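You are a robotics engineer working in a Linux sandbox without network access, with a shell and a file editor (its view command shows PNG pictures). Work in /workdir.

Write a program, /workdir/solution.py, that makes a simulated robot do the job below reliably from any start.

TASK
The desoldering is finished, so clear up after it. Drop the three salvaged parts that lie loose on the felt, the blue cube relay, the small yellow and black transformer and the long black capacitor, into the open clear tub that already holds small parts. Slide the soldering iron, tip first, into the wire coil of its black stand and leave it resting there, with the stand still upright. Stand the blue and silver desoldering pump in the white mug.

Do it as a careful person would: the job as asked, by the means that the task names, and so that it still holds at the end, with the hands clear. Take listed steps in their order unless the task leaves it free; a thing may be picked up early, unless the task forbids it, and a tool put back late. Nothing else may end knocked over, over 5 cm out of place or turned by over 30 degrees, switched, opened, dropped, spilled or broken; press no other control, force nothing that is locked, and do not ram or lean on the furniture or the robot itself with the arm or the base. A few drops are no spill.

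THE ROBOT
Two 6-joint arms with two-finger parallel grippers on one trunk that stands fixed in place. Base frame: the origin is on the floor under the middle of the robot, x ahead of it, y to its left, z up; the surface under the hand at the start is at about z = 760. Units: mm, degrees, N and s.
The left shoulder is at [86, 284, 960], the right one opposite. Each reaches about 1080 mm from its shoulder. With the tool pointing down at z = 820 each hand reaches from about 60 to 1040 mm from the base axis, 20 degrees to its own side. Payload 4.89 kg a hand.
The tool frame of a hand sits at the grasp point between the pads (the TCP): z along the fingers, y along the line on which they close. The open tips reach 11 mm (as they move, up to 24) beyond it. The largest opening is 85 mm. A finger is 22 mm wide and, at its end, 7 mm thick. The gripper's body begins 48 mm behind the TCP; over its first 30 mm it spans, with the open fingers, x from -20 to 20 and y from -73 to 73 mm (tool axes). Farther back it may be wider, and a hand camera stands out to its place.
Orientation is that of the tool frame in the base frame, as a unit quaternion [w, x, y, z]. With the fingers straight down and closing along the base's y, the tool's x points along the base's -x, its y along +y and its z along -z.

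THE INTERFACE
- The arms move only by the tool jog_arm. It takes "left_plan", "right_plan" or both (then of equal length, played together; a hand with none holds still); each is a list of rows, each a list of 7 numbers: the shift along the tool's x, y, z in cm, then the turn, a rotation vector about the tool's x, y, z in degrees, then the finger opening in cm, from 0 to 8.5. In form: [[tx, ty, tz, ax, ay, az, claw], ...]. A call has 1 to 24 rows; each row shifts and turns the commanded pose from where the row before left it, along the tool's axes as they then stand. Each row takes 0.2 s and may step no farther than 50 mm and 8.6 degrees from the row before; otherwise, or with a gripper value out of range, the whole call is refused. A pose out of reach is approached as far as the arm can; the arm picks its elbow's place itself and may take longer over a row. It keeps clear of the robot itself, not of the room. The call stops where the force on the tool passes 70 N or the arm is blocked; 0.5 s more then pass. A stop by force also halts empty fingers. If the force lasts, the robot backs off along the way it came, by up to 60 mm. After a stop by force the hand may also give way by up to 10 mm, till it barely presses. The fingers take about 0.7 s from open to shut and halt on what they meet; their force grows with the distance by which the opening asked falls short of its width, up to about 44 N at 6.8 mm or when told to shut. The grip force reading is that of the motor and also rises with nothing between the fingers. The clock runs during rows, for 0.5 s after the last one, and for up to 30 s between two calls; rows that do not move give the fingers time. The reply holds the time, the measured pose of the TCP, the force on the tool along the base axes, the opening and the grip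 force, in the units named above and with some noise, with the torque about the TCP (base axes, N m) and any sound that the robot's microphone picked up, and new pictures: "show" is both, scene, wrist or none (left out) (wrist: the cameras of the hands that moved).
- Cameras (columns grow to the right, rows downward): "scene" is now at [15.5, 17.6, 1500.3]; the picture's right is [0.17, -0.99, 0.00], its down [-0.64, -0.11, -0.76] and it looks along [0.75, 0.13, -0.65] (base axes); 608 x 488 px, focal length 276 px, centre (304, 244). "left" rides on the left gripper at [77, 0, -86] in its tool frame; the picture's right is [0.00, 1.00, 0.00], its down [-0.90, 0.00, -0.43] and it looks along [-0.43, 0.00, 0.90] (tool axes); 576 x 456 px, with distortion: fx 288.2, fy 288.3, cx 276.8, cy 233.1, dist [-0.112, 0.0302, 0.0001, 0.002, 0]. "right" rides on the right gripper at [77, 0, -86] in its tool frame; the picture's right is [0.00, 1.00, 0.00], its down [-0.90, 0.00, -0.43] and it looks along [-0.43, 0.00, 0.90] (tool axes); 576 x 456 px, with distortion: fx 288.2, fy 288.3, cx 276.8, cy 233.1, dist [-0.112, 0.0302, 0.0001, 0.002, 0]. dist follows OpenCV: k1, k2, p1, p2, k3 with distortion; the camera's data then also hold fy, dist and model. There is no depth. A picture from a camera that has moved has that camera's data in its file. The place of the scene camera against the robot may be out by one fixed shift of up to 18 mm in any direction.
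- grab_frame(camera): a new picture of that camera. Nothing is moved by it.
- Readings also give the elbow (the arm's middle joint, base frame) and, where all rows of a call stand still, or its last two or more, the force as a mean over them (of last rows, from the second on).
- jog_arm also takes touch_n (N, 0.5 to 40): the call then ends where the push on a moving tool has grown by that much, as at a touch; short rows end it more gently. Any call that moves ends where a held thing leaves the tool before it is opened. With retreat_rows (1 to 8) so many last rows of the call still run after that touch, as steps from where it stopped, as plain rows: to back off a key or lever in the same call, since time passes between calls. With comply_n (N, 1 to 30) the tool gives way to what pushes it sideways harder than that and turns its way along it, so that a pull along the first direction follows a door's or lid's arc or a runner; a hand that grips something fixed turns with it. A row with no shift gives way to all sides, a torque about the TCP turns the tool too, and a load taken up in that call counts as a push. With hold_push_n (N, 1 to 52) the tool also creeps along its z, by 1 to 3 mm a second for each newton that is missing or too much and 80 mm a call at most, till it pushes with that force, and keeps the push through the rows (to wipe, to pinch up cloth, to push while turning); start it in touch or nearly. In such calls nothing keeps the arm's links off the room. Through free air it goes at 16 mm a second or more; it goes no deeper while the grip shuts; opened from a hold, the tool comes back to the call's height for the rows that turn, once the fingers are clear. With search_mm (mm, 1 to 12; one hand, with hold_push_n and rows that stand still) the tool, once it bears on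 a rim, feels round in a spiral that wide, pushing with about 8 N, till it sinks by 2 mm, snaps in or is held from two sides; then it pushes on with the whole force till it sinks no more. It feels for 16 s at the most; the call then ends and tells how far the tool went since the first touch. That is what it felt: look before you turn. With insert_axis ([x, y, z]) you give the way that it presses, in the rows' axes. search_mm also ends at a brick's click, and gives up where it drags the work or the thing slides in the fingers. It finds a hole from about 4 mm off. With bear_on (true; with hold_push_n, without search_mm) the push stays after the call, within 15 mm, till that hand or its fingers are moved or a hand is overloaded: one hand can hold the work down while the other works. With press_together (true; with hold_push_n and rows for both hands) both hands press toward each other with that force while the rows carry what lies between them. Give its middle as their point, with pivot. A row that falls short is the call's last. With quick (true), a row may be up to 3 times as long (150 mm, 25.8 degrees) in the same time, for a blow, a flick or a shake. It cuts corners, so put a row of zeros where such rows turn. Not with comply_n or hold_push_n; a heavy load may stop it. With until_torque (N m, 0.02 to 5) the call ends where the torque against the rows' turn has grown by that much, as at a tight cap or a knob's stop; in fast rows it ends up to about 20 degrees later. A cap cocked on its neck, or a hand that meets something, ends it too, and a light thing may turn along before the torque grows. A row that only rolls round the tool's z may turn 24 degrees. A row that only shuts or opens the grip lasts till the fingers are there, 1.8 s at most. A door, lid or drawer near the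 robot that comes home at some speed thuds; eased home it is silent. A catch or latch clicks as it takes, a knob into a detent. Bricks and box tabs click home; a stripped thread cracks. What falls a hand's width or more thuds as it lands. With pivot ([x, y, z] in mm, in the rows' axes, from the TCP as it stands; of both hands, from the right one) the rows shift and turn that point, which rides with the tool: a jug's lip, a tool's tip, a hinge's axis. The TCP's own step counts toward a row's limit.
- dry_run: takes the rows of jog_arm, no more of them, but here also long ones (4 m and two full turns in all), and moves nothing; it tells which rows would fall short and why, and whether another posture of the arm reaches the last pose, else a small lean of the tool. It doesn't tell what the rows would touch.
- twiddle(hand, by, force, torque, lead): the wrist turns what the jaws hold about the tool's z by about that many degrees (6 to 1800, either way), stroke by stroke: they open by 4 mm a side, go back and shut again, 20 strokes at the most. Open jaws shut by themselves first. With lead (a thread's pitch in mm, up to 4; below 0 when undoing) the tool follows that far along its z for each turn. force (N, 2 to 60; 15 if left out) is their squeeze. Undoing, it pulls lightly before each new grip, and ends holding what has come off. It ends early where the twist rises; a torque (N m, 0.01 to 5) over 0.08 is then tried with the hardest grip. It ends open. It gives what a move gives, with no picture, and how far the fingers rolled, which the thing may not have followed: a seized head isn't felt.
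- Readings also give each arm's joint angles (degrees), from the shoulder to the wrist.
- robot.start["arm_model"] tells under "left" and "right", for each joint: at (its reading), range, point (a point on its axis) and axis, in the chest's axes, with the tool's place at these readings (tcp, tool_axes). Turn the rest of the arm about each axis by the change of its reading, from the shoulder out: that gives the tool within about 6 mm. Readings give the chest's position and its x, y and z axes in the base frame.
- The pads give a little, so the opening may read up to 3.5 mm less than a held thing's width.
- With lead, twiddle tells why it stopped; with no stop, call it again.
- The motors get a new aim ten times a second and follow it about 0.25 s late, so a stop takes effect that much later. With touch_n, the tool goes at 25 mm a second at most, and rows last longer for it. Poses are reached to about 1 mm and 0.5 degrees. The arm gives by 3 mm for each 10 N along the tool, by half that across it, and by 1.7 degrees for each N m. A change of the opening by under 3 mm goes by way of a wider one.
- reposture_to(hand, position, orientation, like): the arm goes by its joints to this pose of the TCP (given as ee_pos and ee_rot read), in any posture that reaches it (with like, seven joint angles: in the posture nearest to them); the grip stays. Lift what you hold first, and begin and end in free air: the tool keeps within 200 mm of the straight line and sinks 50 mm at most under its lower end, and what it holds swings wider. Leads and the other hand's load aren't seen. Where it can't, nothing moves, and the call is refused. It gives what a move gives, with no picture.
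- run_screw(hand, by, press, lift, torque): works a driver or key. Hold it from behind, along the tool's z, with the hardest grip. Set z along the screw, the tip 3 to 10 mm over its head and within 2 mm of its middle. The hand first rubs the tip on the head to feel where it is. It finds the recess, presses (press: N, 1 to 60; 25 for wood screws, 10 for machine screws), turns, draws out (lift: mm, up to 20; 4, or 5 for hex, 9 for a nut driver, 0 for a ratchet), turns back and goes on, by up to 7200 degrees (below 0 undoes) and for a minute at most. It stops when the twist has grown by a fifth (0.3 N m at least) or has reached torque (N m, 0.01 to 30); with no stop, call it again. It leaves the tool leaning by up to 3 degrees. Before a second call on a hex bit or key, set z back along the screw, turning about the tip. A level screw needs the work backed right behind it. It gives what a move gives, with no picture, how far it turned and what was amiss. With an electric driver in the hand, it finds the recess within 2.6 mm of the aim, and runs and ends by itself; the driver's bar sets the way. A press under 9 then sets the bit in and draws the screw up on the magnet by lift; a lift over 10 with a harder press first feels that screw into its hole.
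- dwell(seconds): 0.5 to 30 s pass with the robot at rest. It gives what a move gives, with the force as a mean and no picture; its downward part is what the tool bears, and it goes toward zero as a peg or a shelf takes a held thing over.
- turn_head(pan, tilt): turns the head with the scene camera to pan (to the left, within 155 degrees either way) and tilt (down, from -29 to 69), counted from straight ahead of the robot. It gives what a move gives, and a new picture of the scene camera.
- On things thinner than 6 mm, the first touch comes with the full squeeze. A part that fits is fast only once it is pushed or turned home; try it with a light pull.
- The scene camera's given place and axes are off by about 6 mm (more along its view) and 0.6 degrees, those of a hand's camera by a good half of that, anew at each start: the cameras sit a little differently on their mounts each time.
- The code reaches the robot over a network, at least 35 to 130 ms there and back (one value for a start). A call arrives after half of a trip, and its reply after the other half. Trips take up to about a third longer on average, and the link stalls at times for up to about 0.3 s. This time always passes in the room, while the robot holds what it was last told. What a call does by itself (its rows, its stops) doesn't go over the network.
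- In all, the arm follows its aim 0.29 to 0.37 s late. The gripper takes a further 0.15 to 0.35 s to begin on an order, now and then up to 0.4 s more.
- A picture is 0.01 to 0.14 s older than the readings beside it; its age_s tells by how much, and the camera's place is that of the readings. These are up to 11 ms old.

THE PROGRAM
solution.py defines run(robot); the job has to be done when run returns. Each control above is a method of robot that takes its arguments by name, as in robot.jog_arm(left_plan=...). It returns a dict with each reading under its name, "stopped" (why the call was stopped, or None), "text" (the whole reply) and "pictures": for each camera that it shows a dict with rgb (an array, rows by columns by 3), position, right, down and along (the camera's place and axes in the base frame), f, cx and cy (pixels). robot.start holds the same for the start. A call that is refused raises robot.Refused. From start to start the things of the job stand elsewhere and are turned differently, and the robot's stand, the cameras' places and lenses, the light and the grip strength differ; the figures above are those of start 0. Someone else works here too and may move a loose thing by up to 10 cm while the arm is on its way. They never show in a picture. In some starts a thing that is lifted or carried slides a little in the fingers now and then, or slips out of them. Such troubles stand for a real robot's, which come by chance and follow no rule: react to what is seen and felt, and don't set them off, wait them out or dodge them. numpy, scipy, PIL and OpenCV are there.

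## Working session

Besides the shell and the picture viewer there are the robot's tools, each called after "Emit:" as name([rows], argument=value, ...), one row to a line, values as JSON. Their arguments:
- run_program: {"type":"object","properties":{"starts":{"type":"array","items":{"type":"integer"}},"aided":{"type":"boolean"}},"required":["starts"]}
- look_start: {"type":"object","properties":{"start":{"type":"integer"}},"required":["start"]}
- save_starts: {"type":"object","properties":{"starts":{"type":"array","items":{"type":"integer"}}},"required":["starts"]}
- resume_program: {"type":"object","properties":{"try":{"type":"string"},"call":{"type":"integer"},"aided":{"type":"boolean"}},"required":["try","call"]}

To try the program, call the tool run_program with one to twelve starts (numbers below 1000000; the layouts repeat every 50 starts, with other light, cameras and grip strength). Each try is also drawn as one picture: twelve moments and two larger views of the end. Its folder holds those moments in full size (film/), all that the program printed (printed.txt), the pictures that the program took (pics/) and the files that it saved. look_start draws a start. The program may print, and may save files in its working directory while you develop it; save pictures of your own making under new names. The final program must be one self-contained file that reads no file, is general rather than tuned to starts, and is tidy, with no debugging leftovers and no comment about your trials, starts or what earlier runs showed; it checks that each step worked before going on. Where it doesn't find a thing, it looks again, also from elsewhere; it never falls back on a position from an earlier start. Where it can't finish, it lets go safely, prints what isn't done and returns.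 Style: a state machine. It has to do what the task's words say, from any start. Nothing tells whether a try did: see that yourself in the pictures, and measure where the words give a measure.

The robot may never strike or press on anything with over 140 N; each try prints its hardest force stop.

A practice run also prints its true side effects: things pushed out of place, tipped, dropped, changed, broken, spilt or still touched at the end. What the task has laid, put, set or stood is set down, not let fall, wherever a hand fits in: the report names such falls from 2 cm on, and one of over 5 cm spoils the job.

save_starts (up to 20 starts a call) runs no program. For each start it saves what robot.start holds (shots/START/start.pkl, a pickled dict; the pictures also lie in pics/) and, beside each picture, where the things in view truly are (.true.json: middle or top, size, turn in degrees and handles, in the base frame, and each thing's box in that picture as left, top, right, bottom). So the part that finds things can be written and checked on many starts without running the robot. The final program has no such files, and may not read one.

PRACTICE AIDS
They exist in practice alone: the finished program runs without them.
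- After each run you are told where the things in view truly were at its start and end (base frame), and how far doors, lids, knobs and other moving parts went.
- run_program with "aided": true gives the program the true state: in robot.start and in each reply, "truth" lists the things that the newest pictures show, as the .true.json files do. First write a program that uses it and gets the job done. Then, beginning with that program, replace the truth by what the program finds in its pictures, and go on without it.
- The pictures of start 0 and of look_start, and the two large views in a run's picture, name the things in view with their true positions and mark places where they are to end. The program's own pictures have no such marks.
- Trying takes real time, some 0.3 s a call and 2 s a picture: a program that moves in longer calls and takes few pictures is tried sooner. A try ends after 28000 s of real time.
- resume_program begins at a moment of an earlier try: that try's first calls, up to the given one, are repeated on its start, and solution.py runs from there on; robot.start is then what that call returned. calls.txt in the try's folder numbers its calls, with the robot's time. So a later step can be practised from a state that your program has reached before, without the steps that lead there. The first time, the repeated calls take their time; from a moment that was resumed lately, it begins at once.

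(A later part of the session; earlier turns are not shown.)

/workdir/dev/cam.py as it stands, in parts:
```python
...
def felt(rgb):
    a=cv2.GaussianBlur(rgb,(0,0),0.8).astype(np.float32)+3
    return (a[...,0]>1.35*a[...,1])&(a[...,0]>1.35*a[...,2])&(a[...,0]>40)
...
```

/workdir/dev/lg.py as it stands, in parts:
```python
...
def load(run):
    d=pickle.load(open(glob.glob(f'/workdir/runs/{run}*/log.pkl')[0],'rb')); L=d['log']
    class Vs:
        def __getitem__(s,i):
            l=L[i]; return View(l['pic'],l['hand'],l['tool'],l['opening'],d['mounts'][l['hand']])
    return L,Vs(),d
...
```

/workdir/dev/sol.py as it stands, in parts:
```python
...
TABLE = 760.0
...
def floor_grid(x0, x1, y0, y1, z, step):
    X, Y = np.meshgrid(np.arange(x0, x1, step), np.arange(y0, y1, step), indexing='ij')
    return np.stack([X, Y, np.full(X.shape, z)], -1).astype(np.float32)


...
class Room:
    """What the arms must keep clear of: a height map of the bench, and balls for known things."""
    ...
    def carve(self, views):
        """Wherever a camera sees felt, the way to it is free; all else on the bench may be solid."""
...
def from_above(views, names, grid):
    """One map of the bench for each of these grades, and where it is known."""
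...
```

```bash
cd /workdir; cp solution.py dev/keep_057.py; cat src/c_view.py src/d_things.py
```

```text
# ---------------------------------------------------------------- pictures

FELT = np.array([150.0, 69.0, 67.0], np.float32)
LIGHT_RANGE = 3.6


def ramp(x, low, high):
    """0 at `low`, 1 at `high`, straight between them."""
    return np.clip((x - low) / (high - low), 0, 1).astype(np.float32)


def given_place(picture):
    u, _, v = np.linalg.svd(np.column_stack([picture['right'], picture['down'], picture['along']]))
    return pose(picture['position'], u @ v)


class View:
    """A picture of a hand camera, with its lens, its place and what colour each pixel has."""

    def __init__(self, picture, hand, tool, opening, mount):
        self.rgb, self.hand, self.tool = picture['rgb'], hand, tool
        self.focal = np.float32([picture['f'], picture.get('fy', picture['f'])])
        self.centre = np.float32([picture['cx'], picture['cy']])
        self.lens = np.float32(picture.get('dist', np.zeros(5)))
        self.correct(mount)
        self.seen = self.outside(tool, finger_solids(opening))
        self.seen[int(0.89 * len(self.seen)):] = 0
        self.classify()

    def correct(self, mount):
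        """Take the camera to sit at this pose in the tool's frame."""
        self.place = self.tool @ mount
        self.eye = self.place[:3, 3]

    def distort(self, x, y):
        k1, k2, p1, p2, k3 = self.lens
        r = x * x + y * y
        gain = 1 + r * (k1 + r * (k2 + r * k3))
        return x * gain + 2 * p1 * x * y + p2 * (r + 2 * x * x), y * gain + p1 * (r + 2 * y * y) + 2 * p2 * x * y

    def project(self, points):
        q = (points - self.eye.astype(np.float32)) @ self.place[:3, :3].astype(np.float32)
        depth = np.maximum(q[..., 2], 1e-3)
        x, y = self.distort(np.clip(q[..., 0] / depth, -2, 2), np.clip(q[..., 1] / depth, -2, 2))
        return np.stack([x, y], -1) * self.focal + self.centre

    def on_plane(self, pixels, z):
        """Where these pixels' rays meet the height z."""
        goal = (np.asarray(pixels, float) - self.centre) / self.focal
        x, y = goal[..., 0], goal[..., 1]
        for _ in range(8):
            a, b = self.distort(x, y)
            x, y = x + goal[..., 0] - a, y + goal[..., 1] - b
        ray = np.stack([x, y, np.ones_like(x)], -1) @ self.place[:3, :3].T
        return self.eye + ray * ((z - self.eye[2]) / ray[..., 2])[..., None]

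    def sample(self, image, points):
        """The image's values where a grid of points shows in it; 0 outside."""
        return cv2.remap(image, self.project(points).astype(np.float32), None, cv2.INTER_LINEAR)

    def outside(self, T, solids):
        """1 for the pixels that these convex solids at T leave free."""
        mask = np.ones(self.rgb.shape[:2], np.float32)
        for points in solids:
            cv2.fillConvexPoly(mask, cv2.convexHull(self.project(apply(T, points)).round().astype(np.int32)), 0)
        return cv2.erode(mask, np.ones((7, 7), np.uint8))

    def without(self, T, solids):
        """The same view, with what these solids cover left out."""
        view = copy.copy(self)
        view.seen = self.seen * self.outside(T, solids)
        return view

    def classify(self):
        """Grade each pixel for each colour, with the felt as the reference for light and cast."""
        rgb = cv2.GaussianBlur(self.rgb.astype(np.float32), (0, 0), 0.6) + 1
        red = (rgb[..., 0] > 1.7 * rgb[..., 1:].max(-1)) & (rgb[..., 0] > 50)
        if red.sum() > 2000:
            rgb *= FELT / np.median(rgb[red], 0)
        r, g, b = np.moveaxis(rgb, -1, 0)
        redness = (r - (g + b) / 2) / (r + (g + b) / 2 + 6)
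        amber = (g - b) / (g + 20)
        blue = ramp((b - np.maximum(r, g)) / (b + 20), 0.1, 0.3)
        yellow = ramp(amber, 0.12, 0.3) * ramp(g / r, 0.55, 0.7) * ramp(g / r, 1.2, 1.05)
        green = ramp((g - r) / (g + 20), 0.1, 0.22)
        plain = (1 - ramp(redness, 0.1, 0.24)) * (1 - blue) * (1 - yellow) * (1 - green)
        felt = ramp(redness, 0.08, 0.18) * ramp(amber, 0.3, 0.15) * ramp(amber, -0.3, -0.15)
        black, peak = plain * ramp(g, 115, 85), rgb.max(-1)
        bare = ((felt > 0.5) & (r - np.maximum(g, b) > 16)).astype(np.uint8)
        bare = cv2.morphologyEx(bare, cv2.MORPH_CLOSE, np.ones((2, 2), np.uint8))
        _, parts, stats, _ = cv2.connectedComponentsWithStats(cv2.erode(bare, np.ones((3, 3), np.uint8)))
        grades = dict(felt=felt, blue=blue, yellow=yellow, grey=plain, white=plain * ramp(g, 85, 125), black=black,
                      coal=np.maximum(plain * ramp(g, 150, 120), ramp(peak, 80, 60)), amber=np.maximum(yellow, black),
                      ink=np.maximum(plain, ramp(peak, 58, 42)), dull=np.maximum(felt, 0.85 * plain),
                      any=1 - felt, light=np.log(b / 10 + 1) / LIGHT_RANGE,
                      bare=((parts > 0) & (stats[parts, cv2.CC_STAT_AREA] > 400)) * self.seen)
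        self.grades = {name: cv2.convertScaleAbs(grade, alpha=255) for name, grade in grades.items()}

    def grade(self, name):
        """From 0 to 1 for each pixel: how much it has a colour, how light it is, or whether it is open felt."""
        return self.grades[name] / np.float32(255)


def felt_matches(views, step=1.25, half=16, reach=12):
    """Rows (view, pixel, other view, pixel) of spots of felt that show in two views."""
    grid = floor_grid(380, 1020, -520, 520, TABLE, step)
    layers = []
    for view in views:
        shade = view.sample(np.log(view.rgb[..., :2].sum(-1, dtype=np.float32) + 20), grid)
        felt = cv2.morphologyEx(view.grade('bare'), cv2.MORPH_CLOSE, np.ones((7, 7)))
        mask = (view.sample(felt, grid) > 0.99).astype(np.float32)
        fine, coarse = (cv2.GaussianBlur(shade * mask, (0, 0), s) / (cv2.GaussianBlur(mask, (0, 0), s) + 1e-4)
                        for s in (1.2, 5.0))
        layers.append(((fine - coarse) * mask, cv2.blur(mask, (2 * half + 1,) * 2) > 0.98))
    wide, rows = half + reach, []
    lattice = np.zeros(grid.shape[:2], bool)
    lattice[wide:-wide:20, wide:-wide:20] = True
    for (i, (a, a_whole)), (j, (b, b_whole)) in itertools.combinations(enumerate(layers), 2):
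        spots = np.argwhere(lattice & a_whole & b_whole)
        for r, c in spots[::len(spots) // 90 + 1]:
            match = cv2.matchTemplate(b[r - wide:r + wide + 1, c - wide:c + wide + 1],
                                      a[r - half:r + half + 1, c - half:c + half + 1], cv2.TM_CCOEFF_NORMED)
            _, best, _, (x, y) = cv2.minMaxLoc(match)
            if best > 0.55 and 0 < min(x, y) and max(x, y) < 2 * reach:
                vertex = [(p - n) / (2 * (p - 2 * m + n) - 1e-9) for p, m, n in
                          (match[y - 1:y + 2, x], match[y, x - 1:x + 2])]
                offset = step * np.array([y - reach + vertex[0], x - reach + vertex[1], 0])
                rows.append((i, *views[i].project(grid[r, c]), j, *views[j].project(grid[r, c] + offset)))
    return np.array(rows).reshape(-1, 6)


def calibrate(views, mounts):
    """Better mounts for the cameras: those with which all views agree on the felt's pattern."""
    rows = felt_matches(views)
    spread = np.array([3, 3, 4, 0.4, 0.4, 0.4] * 2 + [0.5])

    def corrected(x):
        return {hand: mounts[hand] @ shift(*c[:3]) @ turn(*c[3:]) for hand, c in zip(HANDS, (x[:6], x[6:12]))}

    def misfit(x):
        ends, trial = np.zeros((2, len(rows), 3)), corrected(x)
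        for k, view in enumerate(views):
            view.correct(trial[view.hand])
            for side in (0, 1):
                mine = rows[:, 3 * side] == k
                ends[side, mine] = view.on_plane(rows[mine, 3 * side + 1:3 * side + 3], TABLE + x[12])
        error = (ends[0] - ends[1])[:, :2]
        return np.r_[(error / (1 + dot(error, error) / 4)[:, None] ** 0.4).ravel(), x / spread]

    x = least_squares(misfit, np.zeros(13), x_scale=spread, max_nfev=15).x
    misfit(x)
    return corrected(x)

# ---------------------------------------------------------------- finding things

def climb(score, steps, rounds=5):
    """The offsets from zero that maximise a score, by ever finer trial steps along each axis."""
    x = np.zeros(len(steps))
    best = score(x)
    for fineness in 0.5 ** np.arange(rounds):
        for _ in range(10):
            start = x
            for move in np.diag(steps) * fineness:
                for trial in (x + move, x - move):
                    if (value := score(trial)) > best:
                        x, best = trial, value
                        break
            if x is start:
                break
            if (value := score(2 * x - start)) > best:
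                x, best = 2 * x - start, value
    return x


def from_above(views, names, grid):
    """One map of the bench for each of these grades, and where it is known."""
    total, weight = 0, 1e-9
    for view in views:
        image = np.dstack([view.grade(name) for name in names])
        pixels = view.project(grid).astype(np.float32)
        sharpness = (300.0 / np.linalg.norm(grid - np.float32(view.eye), axis=-1)) ** 2
        share = cv2.remap(view.seen, pixels, None, cv2.INTER_LINEAR) * sharpness
        total = total + np.atleast_3d(cv2.remap(image, pixels, None, cv2.INTER_LINEAR)) * share[..., None]
        weight = weight + share
    return total / weight[..., None], weight > 0.01


def around(point, reach):
    return point[0] - reach, point[0] + reach, point[1] - reach, point[1] + reach


def rod(*profile):
    """Pieces of a round thing along x, from rows (from, to, radius there, radius here, colour)."""
    return [(np.vstack([ring(r0, a, 16), ring(r1, b, 16)])[:, [2, 0, 1]], colour) for a, b, r0, r1, colour in profile]


class Shape:
    """What is known of a thing's looks, and of the room it takes."""
    cord_ends = NOTHING

    def showing(self, views, T, count=3):
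        """The views that show a thing at T best."""
        def worth(view):
            points = apply(T, self.corners)
            share = view.sample(view.seen, points[None]).mean()
            return share ** 3 / np.linalg.norm(points.mean(0) - view.eye) if share > self.enough else 0
        return sorted((v for v in views if worth(v)), key=worth, reverse=True)[:count]


class Solid(Shape):
    """A thing's shape as convex pieces of known colour, to be laid over the pictures."""
    enough = 0.35

    def __init__(self, name, pieces, balls, rest, level, anchor, symmetry=360, plan=None, least=0.3, ground='felt'):
        self.name, self.pieces, self.least, self.ground = name, pieces, least, ground
        self.balls = self.footing = np.array(balls, float)
        self.rest, self.level, self.anchor, self.symmetry = rest, level, anchor, symmetry
        self.solids = [points for points, _ in pieces]
        self.corners = np.vstack(self.solids)
        self.middle = (self.corners.min(0) + self.corners.max(0)) / 2
        self.length = np.ptp(self.corners, axis=0).max()
        self.probes = self.footprint(pieces[:plan])

    def footprint(self, pieces):
        """For each colour, points that have it when the thing lies on the felt and is seen from above."""
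        labels = np.zeros((600, 600), np.uint8)
        names = [self.ground] + sorted({colour for _, colour in pieces})
        for points, colour in pieces:
            cv2.fillConvexPoly(labels, cv2.convexHull((points[:, :2] + 300).round().astype(np.int32)),
                               names.index(colour))
        away = ndimage.distance_transform_edt(labels == 0)
        areas = [(away > 5) & (away < 9)] + [labels == k for k in range(1, len(names))]
        spots = [np.argwhere(area)[:, ::-1] - 300.0 for area in areas]
        spots[0] = spots[0][np.argsort(np.arctan2(*spots[0].T))]
        return {name: s[np.linspace(0, len(s) - 1, 48).astype(int)] for name, s in zip(names, spots)}

    def loneliness(self, sectors):
        """How free the thing lies, from the felt's share around it; small things must lie free all round."""
        return sectors.mean(-1) * (0.25 + 0.75 * sectors.min(-1) if self.length < 50 else 1)

    def candidates(self, views, area):
        """The likeliest poses on the felt inside an area (x0, x1, y0, y1), best first."""
        step, names = 2.0, list(self.probes)
        pad = self.length + 12
        grid = floor_grid(area[0] - pad, area[1] + pad, area[2] - pad, area[3] + pad, TABLE + self.level, step)
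        maps, known = from_above(views, names, grid)
        maps[~known] = 0.45
        colour, point = self.anchor
        stride, edge = (1 if self.length < 50 else 2), int(pad / step)
        seeds = np.zeros(known.shape, bool)
        seeds[edge:-edge:stride, edge:-edge:stride] = True
        seeds = np.argwhere(seeds & known & (maps[..., names.index(colour)] > 0.3))
        found = []
        for yaw in np.arange(0, self.symmetry, min(15.0, 900 / self.length)):
            spin, score = turn(z=yaw)[:2, :2], 1.0
            for k, name in enumerate(names):
                offsets = np.round((self.probes[name] - point) @ spin.T / step).astype(int)
                grades = maps[seeds[:, :1] + offsets[:, 0], seeds[:, 1:] + offsets[:, 1], k]
                score = score * (0.05 + (grades.mean(1) if k else self.loneliness(grades.reshape(-1, 16, 3).mean(2))))
            found += [(score[i], yaw, *grid[tuple(seeds[i])][:2]) for i in np.argsort(-score)[:150]]
        chosen = []
        for score, yaw, x, y in sorted(found, reverse=True):
            T = shift(x, y, TABLE + self.rest) @ turn(z=yaw) @ shift(-point[0], -point[1])
            if len(chosen) == 4 or score < 0.4 * max(found)[0]:
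                break
            if all(self.apart(T, other) for other in chosen):
                chosen.append(T)
        return chosen

    def apart(self, A, B):
        distance = np.linalg.norm(apply(A, self.middle) - apply(B, self.middle))
        return distance > max(20, self.length / 3) or (self.symmetry == 360 and gap(A, B)[1] > 45)

    def overlay(self, view, T):
        """A function that paints the pieces at a pose near T, and the colour grades under that canvas."""
        pixels = view.project(apply(T, self.corners))
        size = np.array(view.seen.shape[::-1])
        low = np.clip(pixels.min(0) - 30, 0, size - 2).astype(int)
        high = np.clip(pixels.max(0) + 30, low + 2, size).astype(int)
        zoom = int(np.clip(np.sqrt(150000 / np.prod(high - low)), 1, 4))

        def cut(image):
            return cv2.resize(image[low[1]:high[1], low[0]:high[0]], None, fx=zoom, fy=zoom)

        names = sorted({colour for _, colour in self.pieces})
        splits = np.cumsum([len(p) for p in self.solids])[:-1]
        centres = np.array([p.mean(0) for p in self.solids])
        seen = cut(view.seen)

        def paint(T):
            canvas = np.zeros(seen.shape, np.uint8)
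            corners = ((view.project(apply(T, self.corners)) - low + 0.5) * zoom - 0.5) * 16
            corners = np.split(corners.round().astype(np.int32), splits)
            for k in np.argsort(-np.linalg.norm(apply(T, centres) - view.eye, axis=1)):
                cv2.fillConvexPoly(canvas, cv2.convexHull(corners[k]), 1 + names.index(self.pieces[k][1]), shift=4)
            return canvas

        return paint, seen, [cut(view.grade(n)) for n in [self.ground] + names], zoom

    def fit(self, views, T, place=None, steps=None, stiffness=0.0):
        """The pose near T that covers the thing best; `place` turns offsets into poses."""
        if place is None:
            def place(x):
                return shift(x[0], x[1]) @ T @ shift(*self.middle) @ turn(z=x[2]) @ shift(*-self.middle)
            steps = (2, 2, 300 / self.length)
        layers = []
        for view in views:
            paint, seen, grades, zoom = self.overlay(view, T)
            layers.append((paint, [(2 * grade - 1) * seen / zoom ** 2 for grade in grades[1:]]))

        def score(x):
            total, U = -np.sum(stiffness * x * x), place(x)
            for paint, gains in layers:
                canvas = paint(U)
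                for k, gain in enumerate(gains):
                    mask = cv2.compare(canvas, k + 1, cv2.CMP_EQ)
                    total += cv2.mean(gain, mask)[0] * cv2.countNonZero(mask)
            return total

        return place(climb(score, steps))

    def quality(self, views, T, alone=True):
        """From 0 to 1: how well the worst of the colours agrees, and whether felt lies around."""
        hits, areas, around = 0, 0, []
        for view in views:
            paint, seen, grades, zoom = self.overlay(view, T)
            canvas = paint(T)
            masks = [canvas == k for k in range(1, len(grades))]
            hits = hits + np.array([(grade * seen)[mask].sum() for grade, mask in zip(grades[1:], masks)]) / zoom ** 2
            areas = areas + np.array([seen[mask].sum() for mask in masks]) / zoom ** 2
            away = cv2.distanceTransform((canvas == 0).astype(np.uint8), cv2.DIST_L2, 3) / zoom
            halo = (away > 2) & (away < 6)
            if halo.any():
                spots = np.argwhere(halo)
                sector = (np.arctan2(*(spots - spots.mean(0)).T) * 8 / np.pi % 16).astype(int) % 16
                felt, known = (np.bincount(sector, w[halo], 16) for w in (grades[0] * seen, seen))
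                around.append(self.loneliness((felt + 1) / (known + 1)))
        return float(np.min(hits / (areas + 5)) * (np.mean(around or 0) if alone else 1))

    def find(self, views, area, allowed=lambda T: True):
        """The best (quality, pose) in the area."""
        results = [(0.0, None)]
        for T in filter(allowed, self.candidates(views, area)):
            best = self.showing(views, T)
            if best:
                T = self.fit(best, T)
                results.append((self.quality(best, T), T))
        return max(results, key=lambda r: r[0])

    def track(self, views, T):
        """The best (quality, pose) close to T."""
        views = self.showing(views, T)
        if not views:
            return 0.0, None
        T = self.fit(views, T)
        return self.quality(views, T, alone=self.length > 50), T


class Tool(Solid):
    """A long round thing, which is also to be found while it is off the felt."""

    def __init__(self, name, profile, balls, rest, level, anchor):
        super().__init__(name, rod(*profile), balls, rest, level, anchor)
        self.outline = np.array([(s, np.interp(s, (a, b), (r0, r1))) for a, b, r0, r1, _ in profile
                                 for s in np.arange(a + 1, b - 1, 2.5) if r0 > 3]).T
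        self.bands = np.array([(a[1], a[3], b[2]) for a, b in zip(profile, profile[1:]) if a[4] != b[4]])

    def fit_free(self, views, T):
        """The pose near T whose colours agree best, shifted and turned in any way."""
        def place(x):
            return T @ shift(*self.middle) @ shift(*x[:3]) @ turn(0, *x[3:]) @ shift(*-self.middle)
        return self.fit(views, T, place, (2, 1, 1, 1.5, 1), stiffness=1.0)

    def sharpness(self, view, poses, reach):
        """For each pose, how much the picture changes within `reach` of the outline and the colour bands."""
        shade = np.log(cv2.GaussianBlur(view.rgb.astype(np.float32), (0, 0), 0.7) + 20)
        origin, axis = poses[:, None, :3, 3], poses[:, None, :3, 0]
        side = unit(np.cross(axis, origin - view.eye))
        facing = np.cross(axis, side)

        def change(*rows):
            points = [origin + s[:, None] * axis + (r * np.sin(a))[:, None] * side + (r * np.cos(a))[:, None] * facing
                      for s, r, a in rows]
            step = np.linalg.norm(view.sample(shade, points[0]) - view.sample(shade, points[1]), axis=-1)
            return np.tanh(2 * step) * view.sample(view.seen, points[0])

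        s, r = self.outline
        edges = [change((s, r - reach, a), (s, r + reach, a)) for a in (np.pi / 2, -np.pi / 2)]
        s, before, after = np.repeat(self.bands, 9, axis=0).T
        a = np.tile(np.linspace(-0.9, 0.9, 9), len(self.bands))
        return np.sqrt(edges[0] * edges[1]).sum(1) + change((s - 2, before, a), (s + 2, after, a)).sum(1)

    def in_fingers(self, views, tool, hold, offsets):
        """The hold that agrees best with the edges. Between flat pads the thing can only slide and swivel."""
        pads = shift(z=15)
        swivel = np.degrees(np.arctan2(-hold[2, 0], hold[0, 0]))
        hold = shift(hold[0, 3], 0, hold[2, 3]) @ turn(y=swivel) @ turn(x=0 if hold[1, 1] > 0 else 180)
        x = np.zeros(4)
        for ys, counts, fineness in ((offsets, (6, 6, 14), 1.0), ([0], (3, 3, 3), 0.3)):
            xs, zs, angles = (np.arange(-n, n + 1) * step * fineness for n, step in zip(counts, (2, 2, 1.2)))
            trials = x + box(xs, ys, zs, angles)
            holds = np.tile(pads, (len(trials), 1, 1))
            holds[:, :3, :3] = Rotation.from_rotvec(trials[:, 3:] * (0, 1, 0), degrees=True).as_matrix()
            holds[:, :3, 3] += trials[:, :3]
            holds = holds @ inverse(pads) @ hold
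            score = sum(self.sharpness(view, tool @ holds, 0.6 + 0.7 * fineness) for view in views)
            best = np.argmax(score - 0.7 * np.linalg.norm(trials[:, [0, 2, 3]], axis=1))
            x = trials[best]
        return holds[best]


class Vessel(Shape):
    """An open round vessel, known by its light rim and by the colour inside it."""
    enough = 0.55

    def __init__(self, name, radius, height, lip, inside, least, balls):
        self.name, self.radius, self.height = name, radius, height
        self.lip, self.inside, self.least = lip, inside, least
        self.balls, self.middle = np.array(balls, float), np.array([0, 0, height / 2])
        self.corners, self.footing = ring(radius, height), np.array([[0, 0, 0, radius - 2]])
        self.solids = [np.vstack([ring(radius + lip), ring(radius + lip, height)])]

    def find(self, views, area, allowed=lambda T: True):
        """The best (quality, pose) in the area."""
        step = 1.0 if area[1] - area[0] < 300 else 2.0
        edge = int(self.radius / step) + 8
        pad = edge * step
        grid = floor_grid(area[0] - pad, area[1] + pad, area[2] - pad, area[3] + pad, TABLE + self.height, step)
        angles = np.linspace(0, 2 * np.pi, 48, endpoint=False)
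        total, count = 0, 0
        for view in views:
            pixels = view.project(grid).astype(np.float32)
            light, seen, inside = (cv2.remap(image, pixels, None, cv2.INTER_LINEAR) for image in
                                   (LIGHT_RANGE * view.grade('light'), view.seen, view.grade(self.inside)))
            for angle in angles:
                def at(image, radius):
                    r, c = (edge + int(round(radius * f(angle) / step)) for f in (np.cos, np.sin))
                    return image[r:len(image) - 2 * edge + r, c:image.shape[1] - 2 * edge + c]
                sides = np.maximum(at(light, self.radius - self.lip) + 0.05 * (self.inside == 'felt'),
                                   at(light, self.radius + self.lip) + 0.1) - 0.1
                visible = at(seen, self.radius + self.lip) * at(seen, self.radius - self.lip)
                ridge = ramp(at(light, self.radius) - sides, 0.05, 0.4)
                total = total + visible * ridge * (0.3 + 0.7 * at(inside, self.radius - self.lip - 2))
                count = count + visible
        score = cv2.GaussianBlur(total / (count + 12), (0, 0), 0.7)
        r, c = np.unravel_index(np.argmax(score), score.shape)
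        T = shift(*grid[r + edge, c + edge, :2], TABLE)
        return (float(score[r, c]), T) if allowed(T) and self.showing(views, T) else (0.0, None)

    def track(self, views, T):
        """The best (quality, pose) close to T."""
        return self.find(views, around(T[:3, 3], 12))


def wall(radii, heights, size, count):
    """Balls that stand for the wall of a round vessel."""
    return np.vstack([np.column_stack([ring(r, z, count), np.full(count, size)]) for r, z in zip(radii, heights)])


RELAY = Solid('relay', [(box((-7.8, 7.8), (-7.6, 7.6), (0, 15)), 'blue')], [(0, 0, 7, 10)],
              rest=0, level=11, anchor=('blue', (0, 0)), symmetry=90, least=0.38, ground='dull')
TRANSFORMER = Solid('transformer', [(box((-8, 8), (-3.5, 3.5), (1, 14)), 'amber'),
                                    (box((-6, 6), (3.5, 6.5), (3, 12)), 'yellow'),
                                    (box((-6, 6), (-6.5, -3.5), (3, 12)), 'yellow')], [(0, 0, 7, 10)],
                    rest=0, level=10, anchor=('amber', (0, 0)), symmetry=180)
CAPACITOR = Solid('capacitor', rod((-16.5, 16.5, 6.3, 6.3, 'ink')), beads((-11, 0, 0), (11, 0, 0), 7, 3),
                  rest=6.3, level=7, anchor=('ink', (0, 0)), symmetry=180, least=0.52)
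IRON = Tool('iron', [(0, 12, 0.7, 2, 'grey'), (12, 59, 3.8, 3.7, 'grey'), (59, 68, 7, 7, 'grey'),
                     (68, 86, 9, 10, 'black'), (86, 90, 11.3, 11.3, 'white'), (90, 104, 11, 9.2, 'black'),
                     (104, 142.5, 9.2, 9.5, 'black'), (142.5, 185, 9.6, 9.6, 'white'),
                     (185, 206.5, 9.6, 7.7, 'white'), (206.5, 244, 6.3, 4, 'black')],
            np.vstack([beads((4, 0, 0), (56, 0, 0), 5, 6), beads((72, 0, 0), (236, 0, 0), 11, 12)]),
            rest=11.3, level=13, anchor=('white', (172, 0)))
IRON.cord_ends = np.array([[284.0, 0, 0, 3]])
PUMP = Tool('pump', [(0, 10, 1.7, 2.7, 'grey'), (10, 87, 9.8, 10, 'grey'), (87, 132, 10.5, 10.5, 'blue'),
                     (132, 156, 10.5, 10.5, 'any'), (156, 207, 10.5, 10.5, 'blue')],
            np.vstack([[(4, 0, 0, 4)], beads((20, 0, 0), (198, 0, 0), 11, 14)]),
            rest=10.5, level=12, anchor=('blue', (118, 0)))
# The coil's frame in the stand's: the origin in the mouth, x out of it along the coil.
COIL = shift(-12.5, 54.4, 107.5) @ turn(z=90) @ turn(y=-52)
STAND = Solid('stand', [(box((0, 67.5), (-39, 39), (0, 14)), 'coal'),
                        (np.vstack([box((-67.5, 4), (-39, 39), [0]), box([2], (-38.3, 38.3), [35]),
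                                    box([-66.5], (-38.3, 38.3), [18])]), 'coal')]
              + [(apply(COIL, p), colour) for p, colour in rod((-16, 0, 15.5, 17.5, 'black'))],
              [(x, y, 8, 26) for x in (-46, 0, 46) for y in (-18, 18)]
              + list(moved(COIL, beads((-75, 0, 0), (-8, 0, 0), np.linspace(10, 19, 5), 5))),
              rest=0, level=18, anchor=('coal', (0, 0)), plan=2, least=0.45)
TUB = Vessel('tub', 50.3, 56, 4.0, 'felt', 0.12,
             np.vstack([wall((50, 48, 46), (52, 36, 20), 4, 36), [(0, 0, -26, 40)]]))
MUG = Vessel('mug', 37.0, 95, 4.5, 'grey', 0.2,
             np.vstack([wall((36,) * 4, (90, 68, 46, 24), 6, 20), wall((62, 62), (66, 40), 16, 16)]))
PARTS = (RELAY, TRANSFORMER, CAPACITOR)
# A part that has fallen may lie on any side, so that only its size tells.
FALLEN = {part: Solid(part.name, [(part.corners, 'any')], part.balls, part.rest, part.level, ('any', (0, 0)),
                      part.symmetry, least=0.5) for part in PARTS}
THINGS = (STAND, TUB, MUG, IRON, PUMP, *PARTS)
BENCH = (380, 1020, -480, 520)
```

```bash
cd /workdir && cat src/b_arm.py
```

```text
# ---------------------------------------------------------------- the arms and their room

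def finger_reach(opening):
    """How far the fingertips stand beyond the TCP."""
    return np.sqrt(57.5 ** 2 - (opening / 2 - 5.7) ** 2) - 33.0


def finger_balls(opening):
    y, z = opening / 2 + 4, finger_reach(opening)
    return np.array([(x, s * y, z - back, 4.5) for s in (1, -1) for x in (-7, 7) for back in (4, 16)])


def finger_solids(opening):
    """The fingers and their links, as convex solids in the tool frame."""
    y, z = opening / 2, finger_reach(opening)
    finger = [box((-12, 12), (y, y + 8), (z, z - 38)),
              np.vstack([box((-12, 12), (y + 2, y + 13), [z - 35]), box((-18, 18), (y + 2, y + 31), [z - 49]),
                         box((-18, 18), (6, 70), [-70])])]
    return [points * (1, s, 1) for s in (1, -1) for points in finger]


def hand_balls(opening):
    """The gripper behind its pads, its plug and its camera, as balls in the tool frame."""
    y, z = opening / 2, finger_reach(opening)
    half = [(6, y + 7, z - 31, 7), (-6, y + 7, z - 31, 7), (0, y + 17, z - 47, 15), (8, y / 2 + 8, -48, 12),
            (-8, y / 2 + 8, -48, 12), (7, y / 2 + 32, -48, 14), (-7, y / 2 + 32, -48, 14), (0, 50, -68, 19),
            (0, 22, -84, 28)]
    middle = [(0, 0, -108, 40), (0, 0, -138, 42), (-36, 0, -97, 23), (-36, 0, -121, 23),
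              (78, 0, -95, 25), (52, 0, -112, 24)]
    return np.array(half + [(a, -b, c, r) for a, b, c, r in half] + middle, float)


def hanging(ends):
    """Balls for the room that cords may take as they arch from these ends down to the bench."""
    return np.array([(x, y, z, 75 + (top - z) / 4) for x, y, top in ends[:, :3]
                     for z in np.arange(top - 45, TABLE + 40, -45)]).reshape(-1, 4)


class Arm:
    """Kinematics of one arm; the right one is the mirror image of the left."""
    FOOT = np.array([60.0, 420.0, 960.0])
    UPPER, FORE, INSET, WRIST, TOOL = 425.0, 392.0, 134.0, 100.0, 242.0
    LOW = np.array([-110, -70, 14, -55, 22, -168])
    HIGH = np.array([110, 100, 150, 255, 158, 168])

    def __init__(self, hand):
        self.mirror = np.array([1.0, 1.0 if hand == 'left' else -1.0, 1.0])

    @staticmethod
    def plane(azimuth):
        c, s = np.cos(azimuth), np.sin(azimuth)
        return np.stack([c, s, 0 * c], -1), np.stack([-s, c, 0 * c], -1)

    def joints(self, T):
        """Joint angles for tool poses; NaN where a pose is out of reach."""
        x, z = T[..., :3, 0] * self.mirror, T[..., :3, 2] * self.mirror
        wrist = T[..., :3, 3] * self.mirror - self.TOOL * z - self.FOOT
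        with np.errstate(invalid='ignore'):
            azimuth = (np.arctan2(wrist[..., 1], wrist[..., 0])
                       + np.arcsin(self.INSET / np.hypot(wrist[..., 0], wrist[..., 1])))
            ahead, out = self.plane(azimuth)
            link = unit(np.cross(z, out))
            end = wrist - self.WRIST * link
            u, v = dot(end, ahead), end[..., 2]
            elbow = np.arccos((u * u + v * v - self.UPPER ** 2 - self.FORE ** 2) / (2 * self.UPPER * self.FORE))
            shoulder = np.arctan2(u, v) - np.arctan2(self.FORE * np.sin(elbow),
                                                     self.UPPER + self.FORE * np.cos(elbow))
            bend = shoulder + elbow - np.arctan2(dot(link, ahead), link[..., 2]) + np.pi / 2
            q = np.degrees(np.stack([-azimuth, shoulder, elbow, bend, np.arccos(np.clip(-dot(z, out), -1, 1)),
                                     np.arctan2(dot(np.cross(link, x), z), -dot(link, x))], -1))
            q[..., 3] = (q[..., 3] + 76) % 360 - 76
        return q

    def slack(self, q):
        """Degrees left to the nearest joint limit."""
        return np.nan_to_num(np.minimum(q - self.LOW, self.HIGH - q).min(-1), nan=-99.0)

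    def forward(self, q):
        """Tool poses and the balls of the arm's links for rows of joint angles."""
        q = np.radians(q)
        ahead, out = self.plane(-q[:, 0])

        def along(angle):
            return np.sin(angle)[:, None] * ahead + np.cos(angle)[:, None] * UP

        elbow = self.FOOT + self.UPPER * along(q[:, 1])
        end = elbow + self.FORE * along(q[:, 1] + q[:, 2])
        link = along(q[:, 1] + q[:, 2] - q[:, 3] + np.pi / 2)
        wrist = end - self.INSET * out + self.WRIST * link
        z = -np.cos(q[:, 4:5]) * out + np.sin(q[:, 4:5]) * np.cross(out, link)
        x = -np.cos(q[:, 5:]) * link + np.sin(q[:, 5:]) * np.cross(z, link)
        T = np.tile(np.eye(4), (len(q), 1, 1))
        T[:, :3, 0], T[:, :3, 2] = x * self.mirror, z * self.mirror
        T[:, :3, 1] = np.cross(T[:, :3, 2], T[:, :3, 0])
        T[:, :3, 3] = (wrist + self.TOOL * z) * self.mirror
        bones = [(self.FOOT - 138 * out, elbow - 138 * out, 58, 7), (elbow - 170 * out, elbow + 20 * out, 62, 3),
                 (elbow - 7 * out, end - 7 * out, 45, 10), (end + 28 * out, end - 130 * out, 45, 5),
                 (wrist - 130 * link, wrist + 5 * link, 45, 4), (wrist - 30 * z, wrist + 80 * z, 44, 4)]
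        centres = np.concatenate([np.linspace(a, b, n, axis=1) for a, b, _, n in bones], 1) * self.mirror
        radii = np.concatenate([np.full(n, r) for _, _, r, n in bones])
        return T, np.dstack([centres, np.broadcast_to(radii, centres.shape[:2])])


class Room:
    """What the arms must keep clear of: a height map of the bench, and balls for known things."""
    X0, X1, Y0, Y1, CELL, TALLEST = 200.0, 1240.0, -900.0, 900.0, 8.0, 392.0

    def __init__(self):
        self.field = None
        self.things, self.cords = {}, {}

    def carve(self, views):
        """Wherever a camera sees felt, the way to it is free; all else on the bench may be solid."""
        self.cells = floor_grid(self.X0, self.X1, self.Y0, self.Y1, TABLE, self.CELL)
        self.height = np.full(self.cells.shape[:2], self.TALLEST)
        bare = [view.grade('bare') for view in views]
        for level in np.arange(232.0, -1, -self.CELL):
            for view, image in zip(views, bare):
                self.height[view.sample(image, self.cells + level * UP) > 0.9] = level
        felt = (from_above(views, ['bare'], self.cells)[0] > 0.8).sum((1, 2))
        bench = np.flatnonzero(felt > 0.35 * felt.max())
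        self.height[:bench[0] + 2] = self.height[bench[-1] - 1:] = 0
        unknown = self.height == self.TALLEST
        self.height[unknown] = 64
        tall = ndimage.binary_opening(unknown, np.ones((5, 5)))
        self.height[ndimage.binary_dilation(tall, np.ones((5, 5)))] = self.TALLEST
        self.measure(self.things.values())

    def put(self, thing, T):
        """Let balls stand for a thing at T."""
        self.things[thing], self.cords[thing] = moved(T, thing.balls), hanging(moved(T, thing.cord_ends))
        self.measure([self.things[thing]])

    def take(self, thing):
        self.things[thing] = self.cords[thing] = NOTHING

    def measure(self, things):
        """The distance from each place to the height map, once the blur of these things is taken out of it."""
        for x, y, z, radius in itertools.chain(*things):
            near = np.hypot(self.cells[..., 0] - x, self.cells[..., 1] - y) < radius + 12 + (z - TABLE) / 4
            self.height[near & (self.height < self.TALLEST)] = 0
        levels = np.arange(0.0, self.TALLEST + 200, self.CELL)
        square = np.full((*self.height.shape, len(levels)), 1e6, np.float32)
        for top in np.unique(self.height[self.height >= 24]):
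            beside = np.float32(ndimage.distance_transform_edt(self.height < top) * self.CELL)
            above = np.float32(np.maximum(levels - top + self.CELL, 0))
            np.minimum(square, beside[..., None] ** 2 + above ** 2, out=square)
        self.field = np.sqrt(square) - self.CELL / 2

    def known(self, ignore=None):
        """The balls of all known things but one."""
        return np.vstack([balls for thing, balls in self.things.items() if thing is not ignore] + [NOTHING])

    def clearance(self, balls, others, ignore=None):
        """The free space around each of these balls, with further balls in the room and one thing left out."""
        centres = balls[..., :3]
        if self.field is None:
            room = centres[..., 2] - TABLE - self.TALLEST
            room[centres[..., 0] < self.X0] = 200.0
        else:
            index = (centres - (self.X0, self.Y0, TABLE)) / self.CELL
            room = ndimage.map_coordinates(self.field, np.moveaxis(index, -1, 0), order=1, mode='nearest')
        others = np.vstack([self.known(ignore), *self.cords.values(), others])
        return np.minimum(room - balls[..., 3], nearness(balls, others))
```

```bash
cd /workdir && cat dev/tab.py && python - <<'E'
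import sys; sys.path.insert(0,'dev')
import json,glob,numpy as np
rows=[]
for s in range(40):
    T={}
    for f in glob.glob(f'shots/{s}/pics/*.true.json')+glob.glob(f'shots/{s}/*.true.json'):
        d=json.load(open(f))
        for t in (d if isinstance(d,list) else d.get('things',d.get('truth',[]))):
            T[t['name']]=t
    def c(n):
        t=T.get(n)
        return '     -     ' if not t else '%4d %4d'%tuple((t.get('centre') or t.get('middle'))[:2])+'  '
    print(s,*[c(n) for n in ['black speaker cabinet','soldering iron stand','soldering iron','blue relay','clear parts tub','mug','blue desoldering pump']])
E
```

```text
import json,glob,pickle,sys
import numpy as np
def truth(s):
    d={}
    for f in glob.glob(f'/workdir/shots/{s}/pics/*.true.json'):
        for t in json.load(open(f))['things']: d[t['name']]=t
    return d
if __name__=='__main__':
    S=sorted(int(p.split('/')[-1]) for p in glob.glob('/workdir/shots/*'))
    names=set()
    for s in S: names|=set(truth(s))
    for n in sorted(names):
        print(n)
        for s in S:
            t=truth(s).get(n)
            if t and 'moves' not in t: print('  ',s,t.get('centre',t.get('top')),t.get('size'),t.get('yaw'),t.get('tilt'),t.get('foot_top_z'),t.get('handles',''))
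0  661  577    749    8    612 -232    558  350    710  212    926  190    579  121  
1  739 -427    651  142    912  220    770   71    657 -217    564  -34    821   23  
2  611  527    699  -42    435 -155    702  114    675  311    819  135    529   71  
3  611  578    699    8    459  -70    649  341    647  263    870  171    529  121  
4  661  527    749  -42    662 -315    530   19    775  142    940  136    579   71  
5  661  477    749  -92    570 -268    575  -35    731  116    917  102    579   21  
6  661  578    749    8    567  -37    593  310    746  367    840  177    578  145  
7  661  528    749  -42    581 -292    551  355    719  270    849  140    579   71  
8  611  528    699  -42    517 -135    505  320    672  308    698  161    529   71  
9  611  527    699  -42    514 -269    551  113    689  283    728  139    529   71  
10  661  527    749  -42    666 -298    589   19    729  291    900   76    579   71  
11  661  528    749  -42    506 -267    467  196    710  255    899  128    579   71  
12  661  528    749  -42    595 -316        -       755  297    840  174    579   71  
13  711  577    799    8    658 -162    762  369    762  224    934  172    629  121  
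14  611  527    699  -42    523 -374    507   28    663  298    867  138    529   71  
15  611  477    699  -92    472 -177    646  284    702  129    870   41    529   21  
16  661  577    749    8    476  -77    707  172    746  327    882  198    579  121  
17  611  477    699  -92    569 -240    634   68    703  154    870   65    529   21  
18  711  528    799  -42    614 -135    567  270    795  300    953  116    630   86  
19  661  578    749    8    663 -225    461  116    749  347    933  169    579  121  
20  739 -427    651  142    865  192    661 -253    675 -160    519  -15    821   29  
21  611  527    699  -42    530 -173    671  102    686  249    828  131    529   71  
22  661  527    749  -42    526 -131    483   99    719  207    910  104    579   71  
23  611  477    699  -92    472 -153    411   24    653  261    884   69    529   21  
24  611  528    699  -42    535 -255    664  136    689  287    871  132    529   71  
25  611  477    699  -92    513 -278    557  -37    654  114    858   95    529   21  
26  611  577    699    8    510 -185    479  292    654  193    822  185    529  121  
27  661  577    749    8    516  -52    581  267    743  316    932  152    579  121  
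28  611  527    699  -42    518 -208    694  340    469  271    794  128    529   71  
29  711  577    799    8    576 -131    639  155    776  347    896  214    629  121  
30  661  527    749  -42    690 -330    462  387    746  247    912  121    579   71  
31  861  427    949 -142    787 -322    695  273    939  167   1000   22    779  -29  
32      -       701   92    847  277    705  -55    724 -271    529  -91    871  -21  
33  661  477    749  -92    580 -244    667  262    730  155    907   88    579   21  
34  611  578    699    8    545 -231    663  132    707  220    878  143    529  121  
35  611  477    699  -92    536 -281    524   62    710  127    849   86    529   21  
36  661  578    749    8    574 -181    508  183    749  335    843  177    579  121  
37  711  578    799    8    551 -213    560  287    790  343    872  169    629  121  
38  661  478    749  -92    575 -352    677  283    707  109    874   98    579   21  
39  711  528    799  -42    580 -132    700  125    768  269    934  116    629   71  
```

```bash
cd /workdir && cat dev/lg.py | head -40; cat dev/plan.py | head -60; ls runs | grep -E "_start(31|81|131|181|32|82|51|70|20|1)$"
```

```text
from sol import *
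import pickle,sys,glob; from mont import mont
np.set_printoptions(precision=1,suppress=True,linewidth=200)
def load(run):
    d=pickle.load(open(glob.glob(f'/workdir/runs/{run}*/log.pkl')[0],'rb')); L=d['log']
    class Vs:
        def __getitem__(s,i):
            l=L[i]; return View(l['pic'],l['hand'],l['tool'],l['opening'],d['mounts'][l['hand']])
    return L,Vs(),d
def draw(v,items=(),zoom=2,centre=None,size=(300,240),gamma=0.8):
    im=(255*(v.rgb[...,::-1]/255.)**gamma).astype(np.uint8); im=cv2.resize(im,None,fx=zoom,fy=zoom,interpolation=cv2.INTER_CUBIC)
    for m,T in items:
        ps=[p for p,_ in m.pieces] if isinstance(m,Solid) else [ring(m.radius,m.height,48)]
        for p in ps: cv2.polylines(im,[cv2.convexHull((((v.project(apply(T,p))+.5)*zoom-.5)*16).round().astype(np.int32))],True,(0,255,0),1,cv2.LINE_AA,4)
    if centre is not None:
        u=(v.project(np.array(centre,float))+.5)*zoom; im=cv2.getRectSubPix(im,(int(size[0]*zoom),int(size[1]*zoom)),(float(u[0]),float(u[1])))
    return im
def idx(L): return [(i,l['call'],l['tag'],l['chore'],l['hand']) for i,l in enumerate(L)]
from sol import *
import pickle,sys,time; from tab import truth
np.set_printoptions(precision=0,suppress=True,linewidth=200)
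N={'relay':'blue relay','transformer':'small yellow transformer','capacitor':'long black capacitor','iron':'soldering iron','pump':'blue desoldering pump','stand':'soldering iron stand','tub':'clear parts tub','mug':'mug'}
def true_pose(m,t):
    t=t[N[m.name]]; c=np.array(t['centre'],float); y=t['yaw']
    if m is MUG: c=c-19*heading(y)
    if m is STAND: c=c-13.5*heading(y+90)
    if m is CAPACITOR: y+=90
    c[2]=TABLE+getattr(m,'rest',0)
    return shift(*c)@turn(z=y)@shift(-{'iron':120.5,'pump':104}.get(m.name,0))
class Fake:
    class Refused(Exception): pass
    def __init__(s,n): s.start=pickle.load(open(f'/workdir/shots/{n}/start.pkl','rb'))
def put(b,h,T):
    q=b.arms[h].joints(T); x,y,z,w=Rotation.from_matrix(T[:3,:3]).as_quat()
    b.state=dict(b.state,**{h+'_ee_pos':T[:3,3],h+'_ee_rot':[w,x,y,z],h+'_joint angles':np.insert(q,2,0),h+'_width':b.claw[h],'stopped':None,h+'_contact_force':[0,0,0]})
def make(n,edit=None):
    J=Job(Fake(n)); b=J.body; t=truth(n); R=b.room
    if edit: edit(t)
    R.cells=floor_grid(R.X0,R.X1,R.Y0,R.Y1,TABLE,8); R.height=np.zeros(R.cells.shape[:2])
    st=t[N['stand']]; t0=truth(0); s0=t0[N['stand']]
    B=shift(*st['centre'][:2])@turn(z=st['yaw']-s0['yaw'])@shift(*-np.array(s0['centre'][:2]))
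    P=apply(inverse(B),R.cells)
    for x0,x1,y0,y1,h in ((484,830,443,900,392),(830,900,500,900,392),(830,940,275,385,110),(840,940,505,595,80),(990,1110,-230,-70,90),(770,850,-900,-480,150),(735,795,-180,-120,50),(825,880,-290,-235,50),(752,808,-428,-372,45),(580,750,-800,-690,90)):
        R.height[(P[...,0]>x0)&(P[...,0]<x1)&(P[...,1]>y0)&(P[...,1]<y1)]=h
    m0=R.measure; R.measure=lambda *a:None
    for m in (STAND,TUB,MUG,IRON,PUMP)+PARTS:
        if N[m.name] in t: J.bench.note(m,true_pose(m,t))
    m0(R.things.values())
    J.bench.share=lambda c,s,*a:np.zeros(s.shape[:2])
    def follow(h,poses,step,**k): put(b,h,poses[-1]); b.rows=getattr(b,'rows',0)+len(poses)
    b.follow=follow; b.look=lambda h:None
    def claw(h,w): b.claw[h]=w; put(b,h,b.tool(h))
    b.set_claw=claw
    for h in HANDS: put(b,h,shift(380,400*SIDE[h],HIGH)@downward(180))
    return J
def test(n,edit=None,only=None):
    J=make(n,edit); b=J.body; out=[]
    for c in J.chores:
        if only and c.thing.name not in only: continue
        J.chore=c; txt=c.thing.name[:4]
        try:
            if c.thing not in J.bench.places or c.target not in J.bench.places: out.append(txt+' -'); continue
            J.bench.review=lambda v:None; J.overlook(); h,G=J.best_grip(); J.hand=h; txt+=f' {h[0]} p{np.degrees(np.arcsin(G[2,0])):.0f}'+(f'r{np.degrees(np.arcsin(G[2,1])):.0f}' if abs(G[2,1])>.01 else '')
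            b.park(OTHER[h]); b.set_claw(h,c.opening); b.travel(h,G@shift(z=-J.HOVER)); put(b,h,G); b.set_claw(h,c.width)
            J.set_hold(inverse(G)@J.bench.places[c.thing]); J.bench.take(c.thing); put(b,h,shift(z=c.lift)@G)
            txt+=f' c{J.best_seat(h,J.hold)[0]:.0f}'
            J.carry()
            if isinstance(c,RodChore):
                J.line_up=lambda s:True; J.align(); txt+=f' w{len(J.watchers)}'
                b.room.put(c.thing,J.seat@J.hold)
            put(b,h,J.seat); b.set_claw(h,c.width+c.loosen); J.set_hold(None)
            put(b,h,c.retreat(J.seat,J.way_out))
            if c.thing is IRON:
                z=b.tool(h)[:3,3].copy(); W=(b.tool(OTHER[h])@b.mounts[OTHER[h]])[:3,2]; txt+=f' ang{np.degrees(np.arccos(W@(b.tool(h)@b.mounts[h])[:3,2])):.0f}'
                b.park(OTHER[h]); b.soar(h,b.tool(h),400); txt+=f' up{b.tool(h)[:3,3]-z}'
        except Trouble as e:
            txt+=' !!'+str(e); J.hand and J.set_hold(None)
            for h in HANDS: put(b,h,shift(380,400*SIDE[h],HIGH)@downward(180))
004_start1
013_start1
017_start1
024_start1
026_start20
036_start1
038_start1
042_start51
042_start70
050_start31
050_start32
```

```bash
cd /workdir && cat > dev/t60.py <<'E'
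from lg import *
import cv2
ims=[]
for run in ('057_start239','042_start70'):
    L,V,d=load(run); n=sum(l['tag']=='begin' for l in L); views=[V[i] for i in range(n)]
    grid=floor_grid(100,1500,-1000,1000,TABLE,3.0)
    for v in views:
        for k in range(3): v.grades['c%d'%k]=v.rgb[...,k]
    m,known=from_above(views,['c2','c1','c0'],grid)
    ims.append((m*255).astype(np.uint8)[::-1,::-1])
    R=Room(); R.carve(views); felt=(from_above(views,['bare'],R.cells)[0]>0.8).sum((1,2)); b=np.flatnonzero(felt>0.35*felt.max()); print(R.cells[b[0],0,0],R.cells[b[-1],0,0])
    f2=(from_above(views,['bare'],R.cells)[0]>0.8).sum((0,2)); b=np.flatnonzero(f2>0.35*f2.max()); print(R.cells[0,b[0],1],R.cells[0,b[-1],1])
cv2.imwrite('/workdir/view/a.png',np.hstack(ims))
E
cd dev && python t60.py
```

```text
504.0 1232.0
-900.0 436.0
200.0 944.0
-764.0 892.0
```

View /workdir/view/a.png

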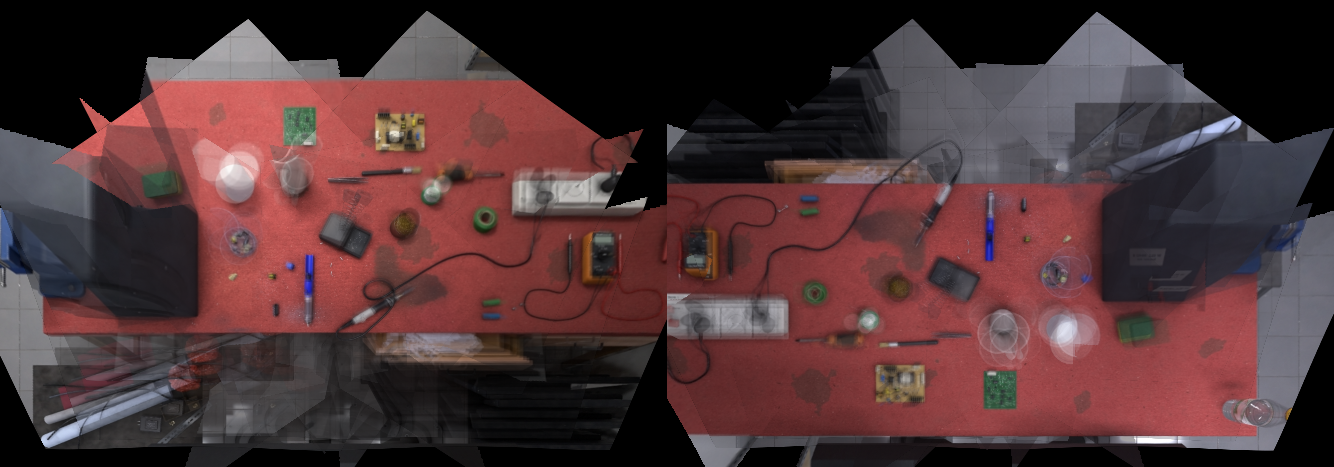

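```bash
cd /workdir && cat dev/bat.py; echo; cat dev/hook_cord.py; echo; cat dev/maps.py; ls runs/057_start239; ls runs/050_start35
```

```text
from lg import *
for r in sys.argv[1:]:
    L,V,d=load(r); last=None; print(r)
    for l in L:
        b=sorted([tuple(int(v) for v in (*t['centre'][:2],t['yaw'])) for t in l['truth'] or [] if t['name']=='penlight battery'])
        if len(b)==2 and (last is None or np.abs(np.array(b)-last).max()>3): print('  ',l['call'],l['tag'],l['chore'],b); last=np.array(b)

import os
_S=int(os.getcwd().split('start')[-1]); VAR=_S//50
job.chores=[c for c in job.chores if c.thing is IRON]; job.chore=job.chores[0]
_X=open('x.txt','w')
def P(*a): print(*a,file=_X,flush=True)
_raw=job.robot.r; _film=[]
def snap():
    _film.append(_raw.grab_frame(camera='scene')['pictures']['scene']['rgb'])
def census(n0):
    out={}
    for l in _LOG[n0:]:
        here={}
        for t in l['truth'] or []:
            if 'centre' in t and 'yaw' in t and 'moves' not in t: here.setdefault(t['name'],[]).append((*t['centre'],t['yaw'],t.get('tilt') or 0))
        for n,v in here.items():
            for x in v:
                if all(np.linalg.norm(np.subtract(x[:3],y[:3]))>4 for y in out.get(n,[])): out.setdefault(n,[]).append(x)
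    return out
def wide(j):
    b=j.body; st=j.bench.places[STAND]; h='right' if abs(yaw_of(st)+117)<60 else 'left'
    B=shift(*st[:3,3])@turn(z=yaw_of(st)+117); b.park(OTHER[h]); V=[]
    for p in ((-150,-470,0),(50,-300,0),(-150,-50,0)):
        if b.gaze(h,apply(B,p),[-UP],360): V.append(b.look(h))
    g=apply(B,floor_grid(-340,260,-680,220,3,2.0)).astype(np.float32)
    im,_=from_above(V,[v.rgb[...,::-1].copy() for v in V],g); return (255*(im[::-1,::-1]/255)**.7).astype(np.uint8)
_begin=Job.begin
def begin(j):
    global _before,_map0
    j.bench.survey=lambda m,s=j.bench.survey:s((STAND,TUB,MUG,IRON,PUMP))
    o=_begin(j); _map0=wide(j); _before=census(0); return o
Job.begin=begin
def inspect(j):
    n=len(_LOG); m=wide(j); cv2.imwrite('maps.png',np.hstack([_map0,m]))
    for name,v in census(n).items():
        for x in v:
            if name in _before and 'soldering iron' !=name and 'cord' not in name:
                y=min(_before[name],key=lambda y:np.linalg.norm(np.subtract(x[:3],y[:3]))); d=np.linalg.norm(np.subtract(x[:3],y[:3])); a=(x[3]-y[3]+180)%360-180
                if d>5 or abs(a)>6: P(name,f'{d:.0f}mm {a:.0f}deg')
    raise _Stop
Job.inspect=inspect
exec(open('/workdir/dev/hook_var.py').read(),globals())

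from lg import *
import glob
R=[r for a in sys.argv[1:] for r in sorted(glob.glob('../runs/'+a))]; ims=[];lab=[]
for r in R:
    print(r[-12:],open(r+'/x.txt').read().replace('\n','; '))
    im=cv2.imread(r+'/maps.png')
    if im is not None: ims.append(cv2.resize(im,None,fx=.7,fy=.7,interpolation=cv2.INTER_AREA)); lab.append(r[-8:])
mont(ims,'../view/a.png',2,labels=lab)
calls.txt
film
film.png
log.pkl
pics
printed.txt
solution.py
trace.txt
calls.txt
film
film.png
pics
printed.txt
solution.py
```

```bash
cd /workdir && ls runs/050_start35/pics | head -8; ls runs/050_start35/film; cd dev; python bat.py 057_start160 057_start207 057_start214 057_start239 057_start283 057_start330 2>&1 | cut -c1-110
```

```text
000_left.json
000_left.png
000_right.json
000_right.png
000_scene.json
000_scene.png
003_left.json
003_left.png
00_0s.png
01_30s.png
02_52s.png
03_76s.png
04_94s.png
05_149s.png
06_177s.png
07_226s.png
08_268s.png
09_337s.png
10_400s.png
11_473s.png
057_start160
   44 approach iron [(500, -470, -90), (540, -470, -82)]
057_start207
   38 overlook iron [(500, -470, -90), (540, -470, -82)]
057_start214
   8 begin relay [(450, -470, -90), (490, -470, -82)]
057_start239
057_start283
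   39 overlook iron [(500, -520, -90), (540, -520, -82)]
057_start330
   39 overlook iron [(500, -470, -90), (540, -470, -82)]
```

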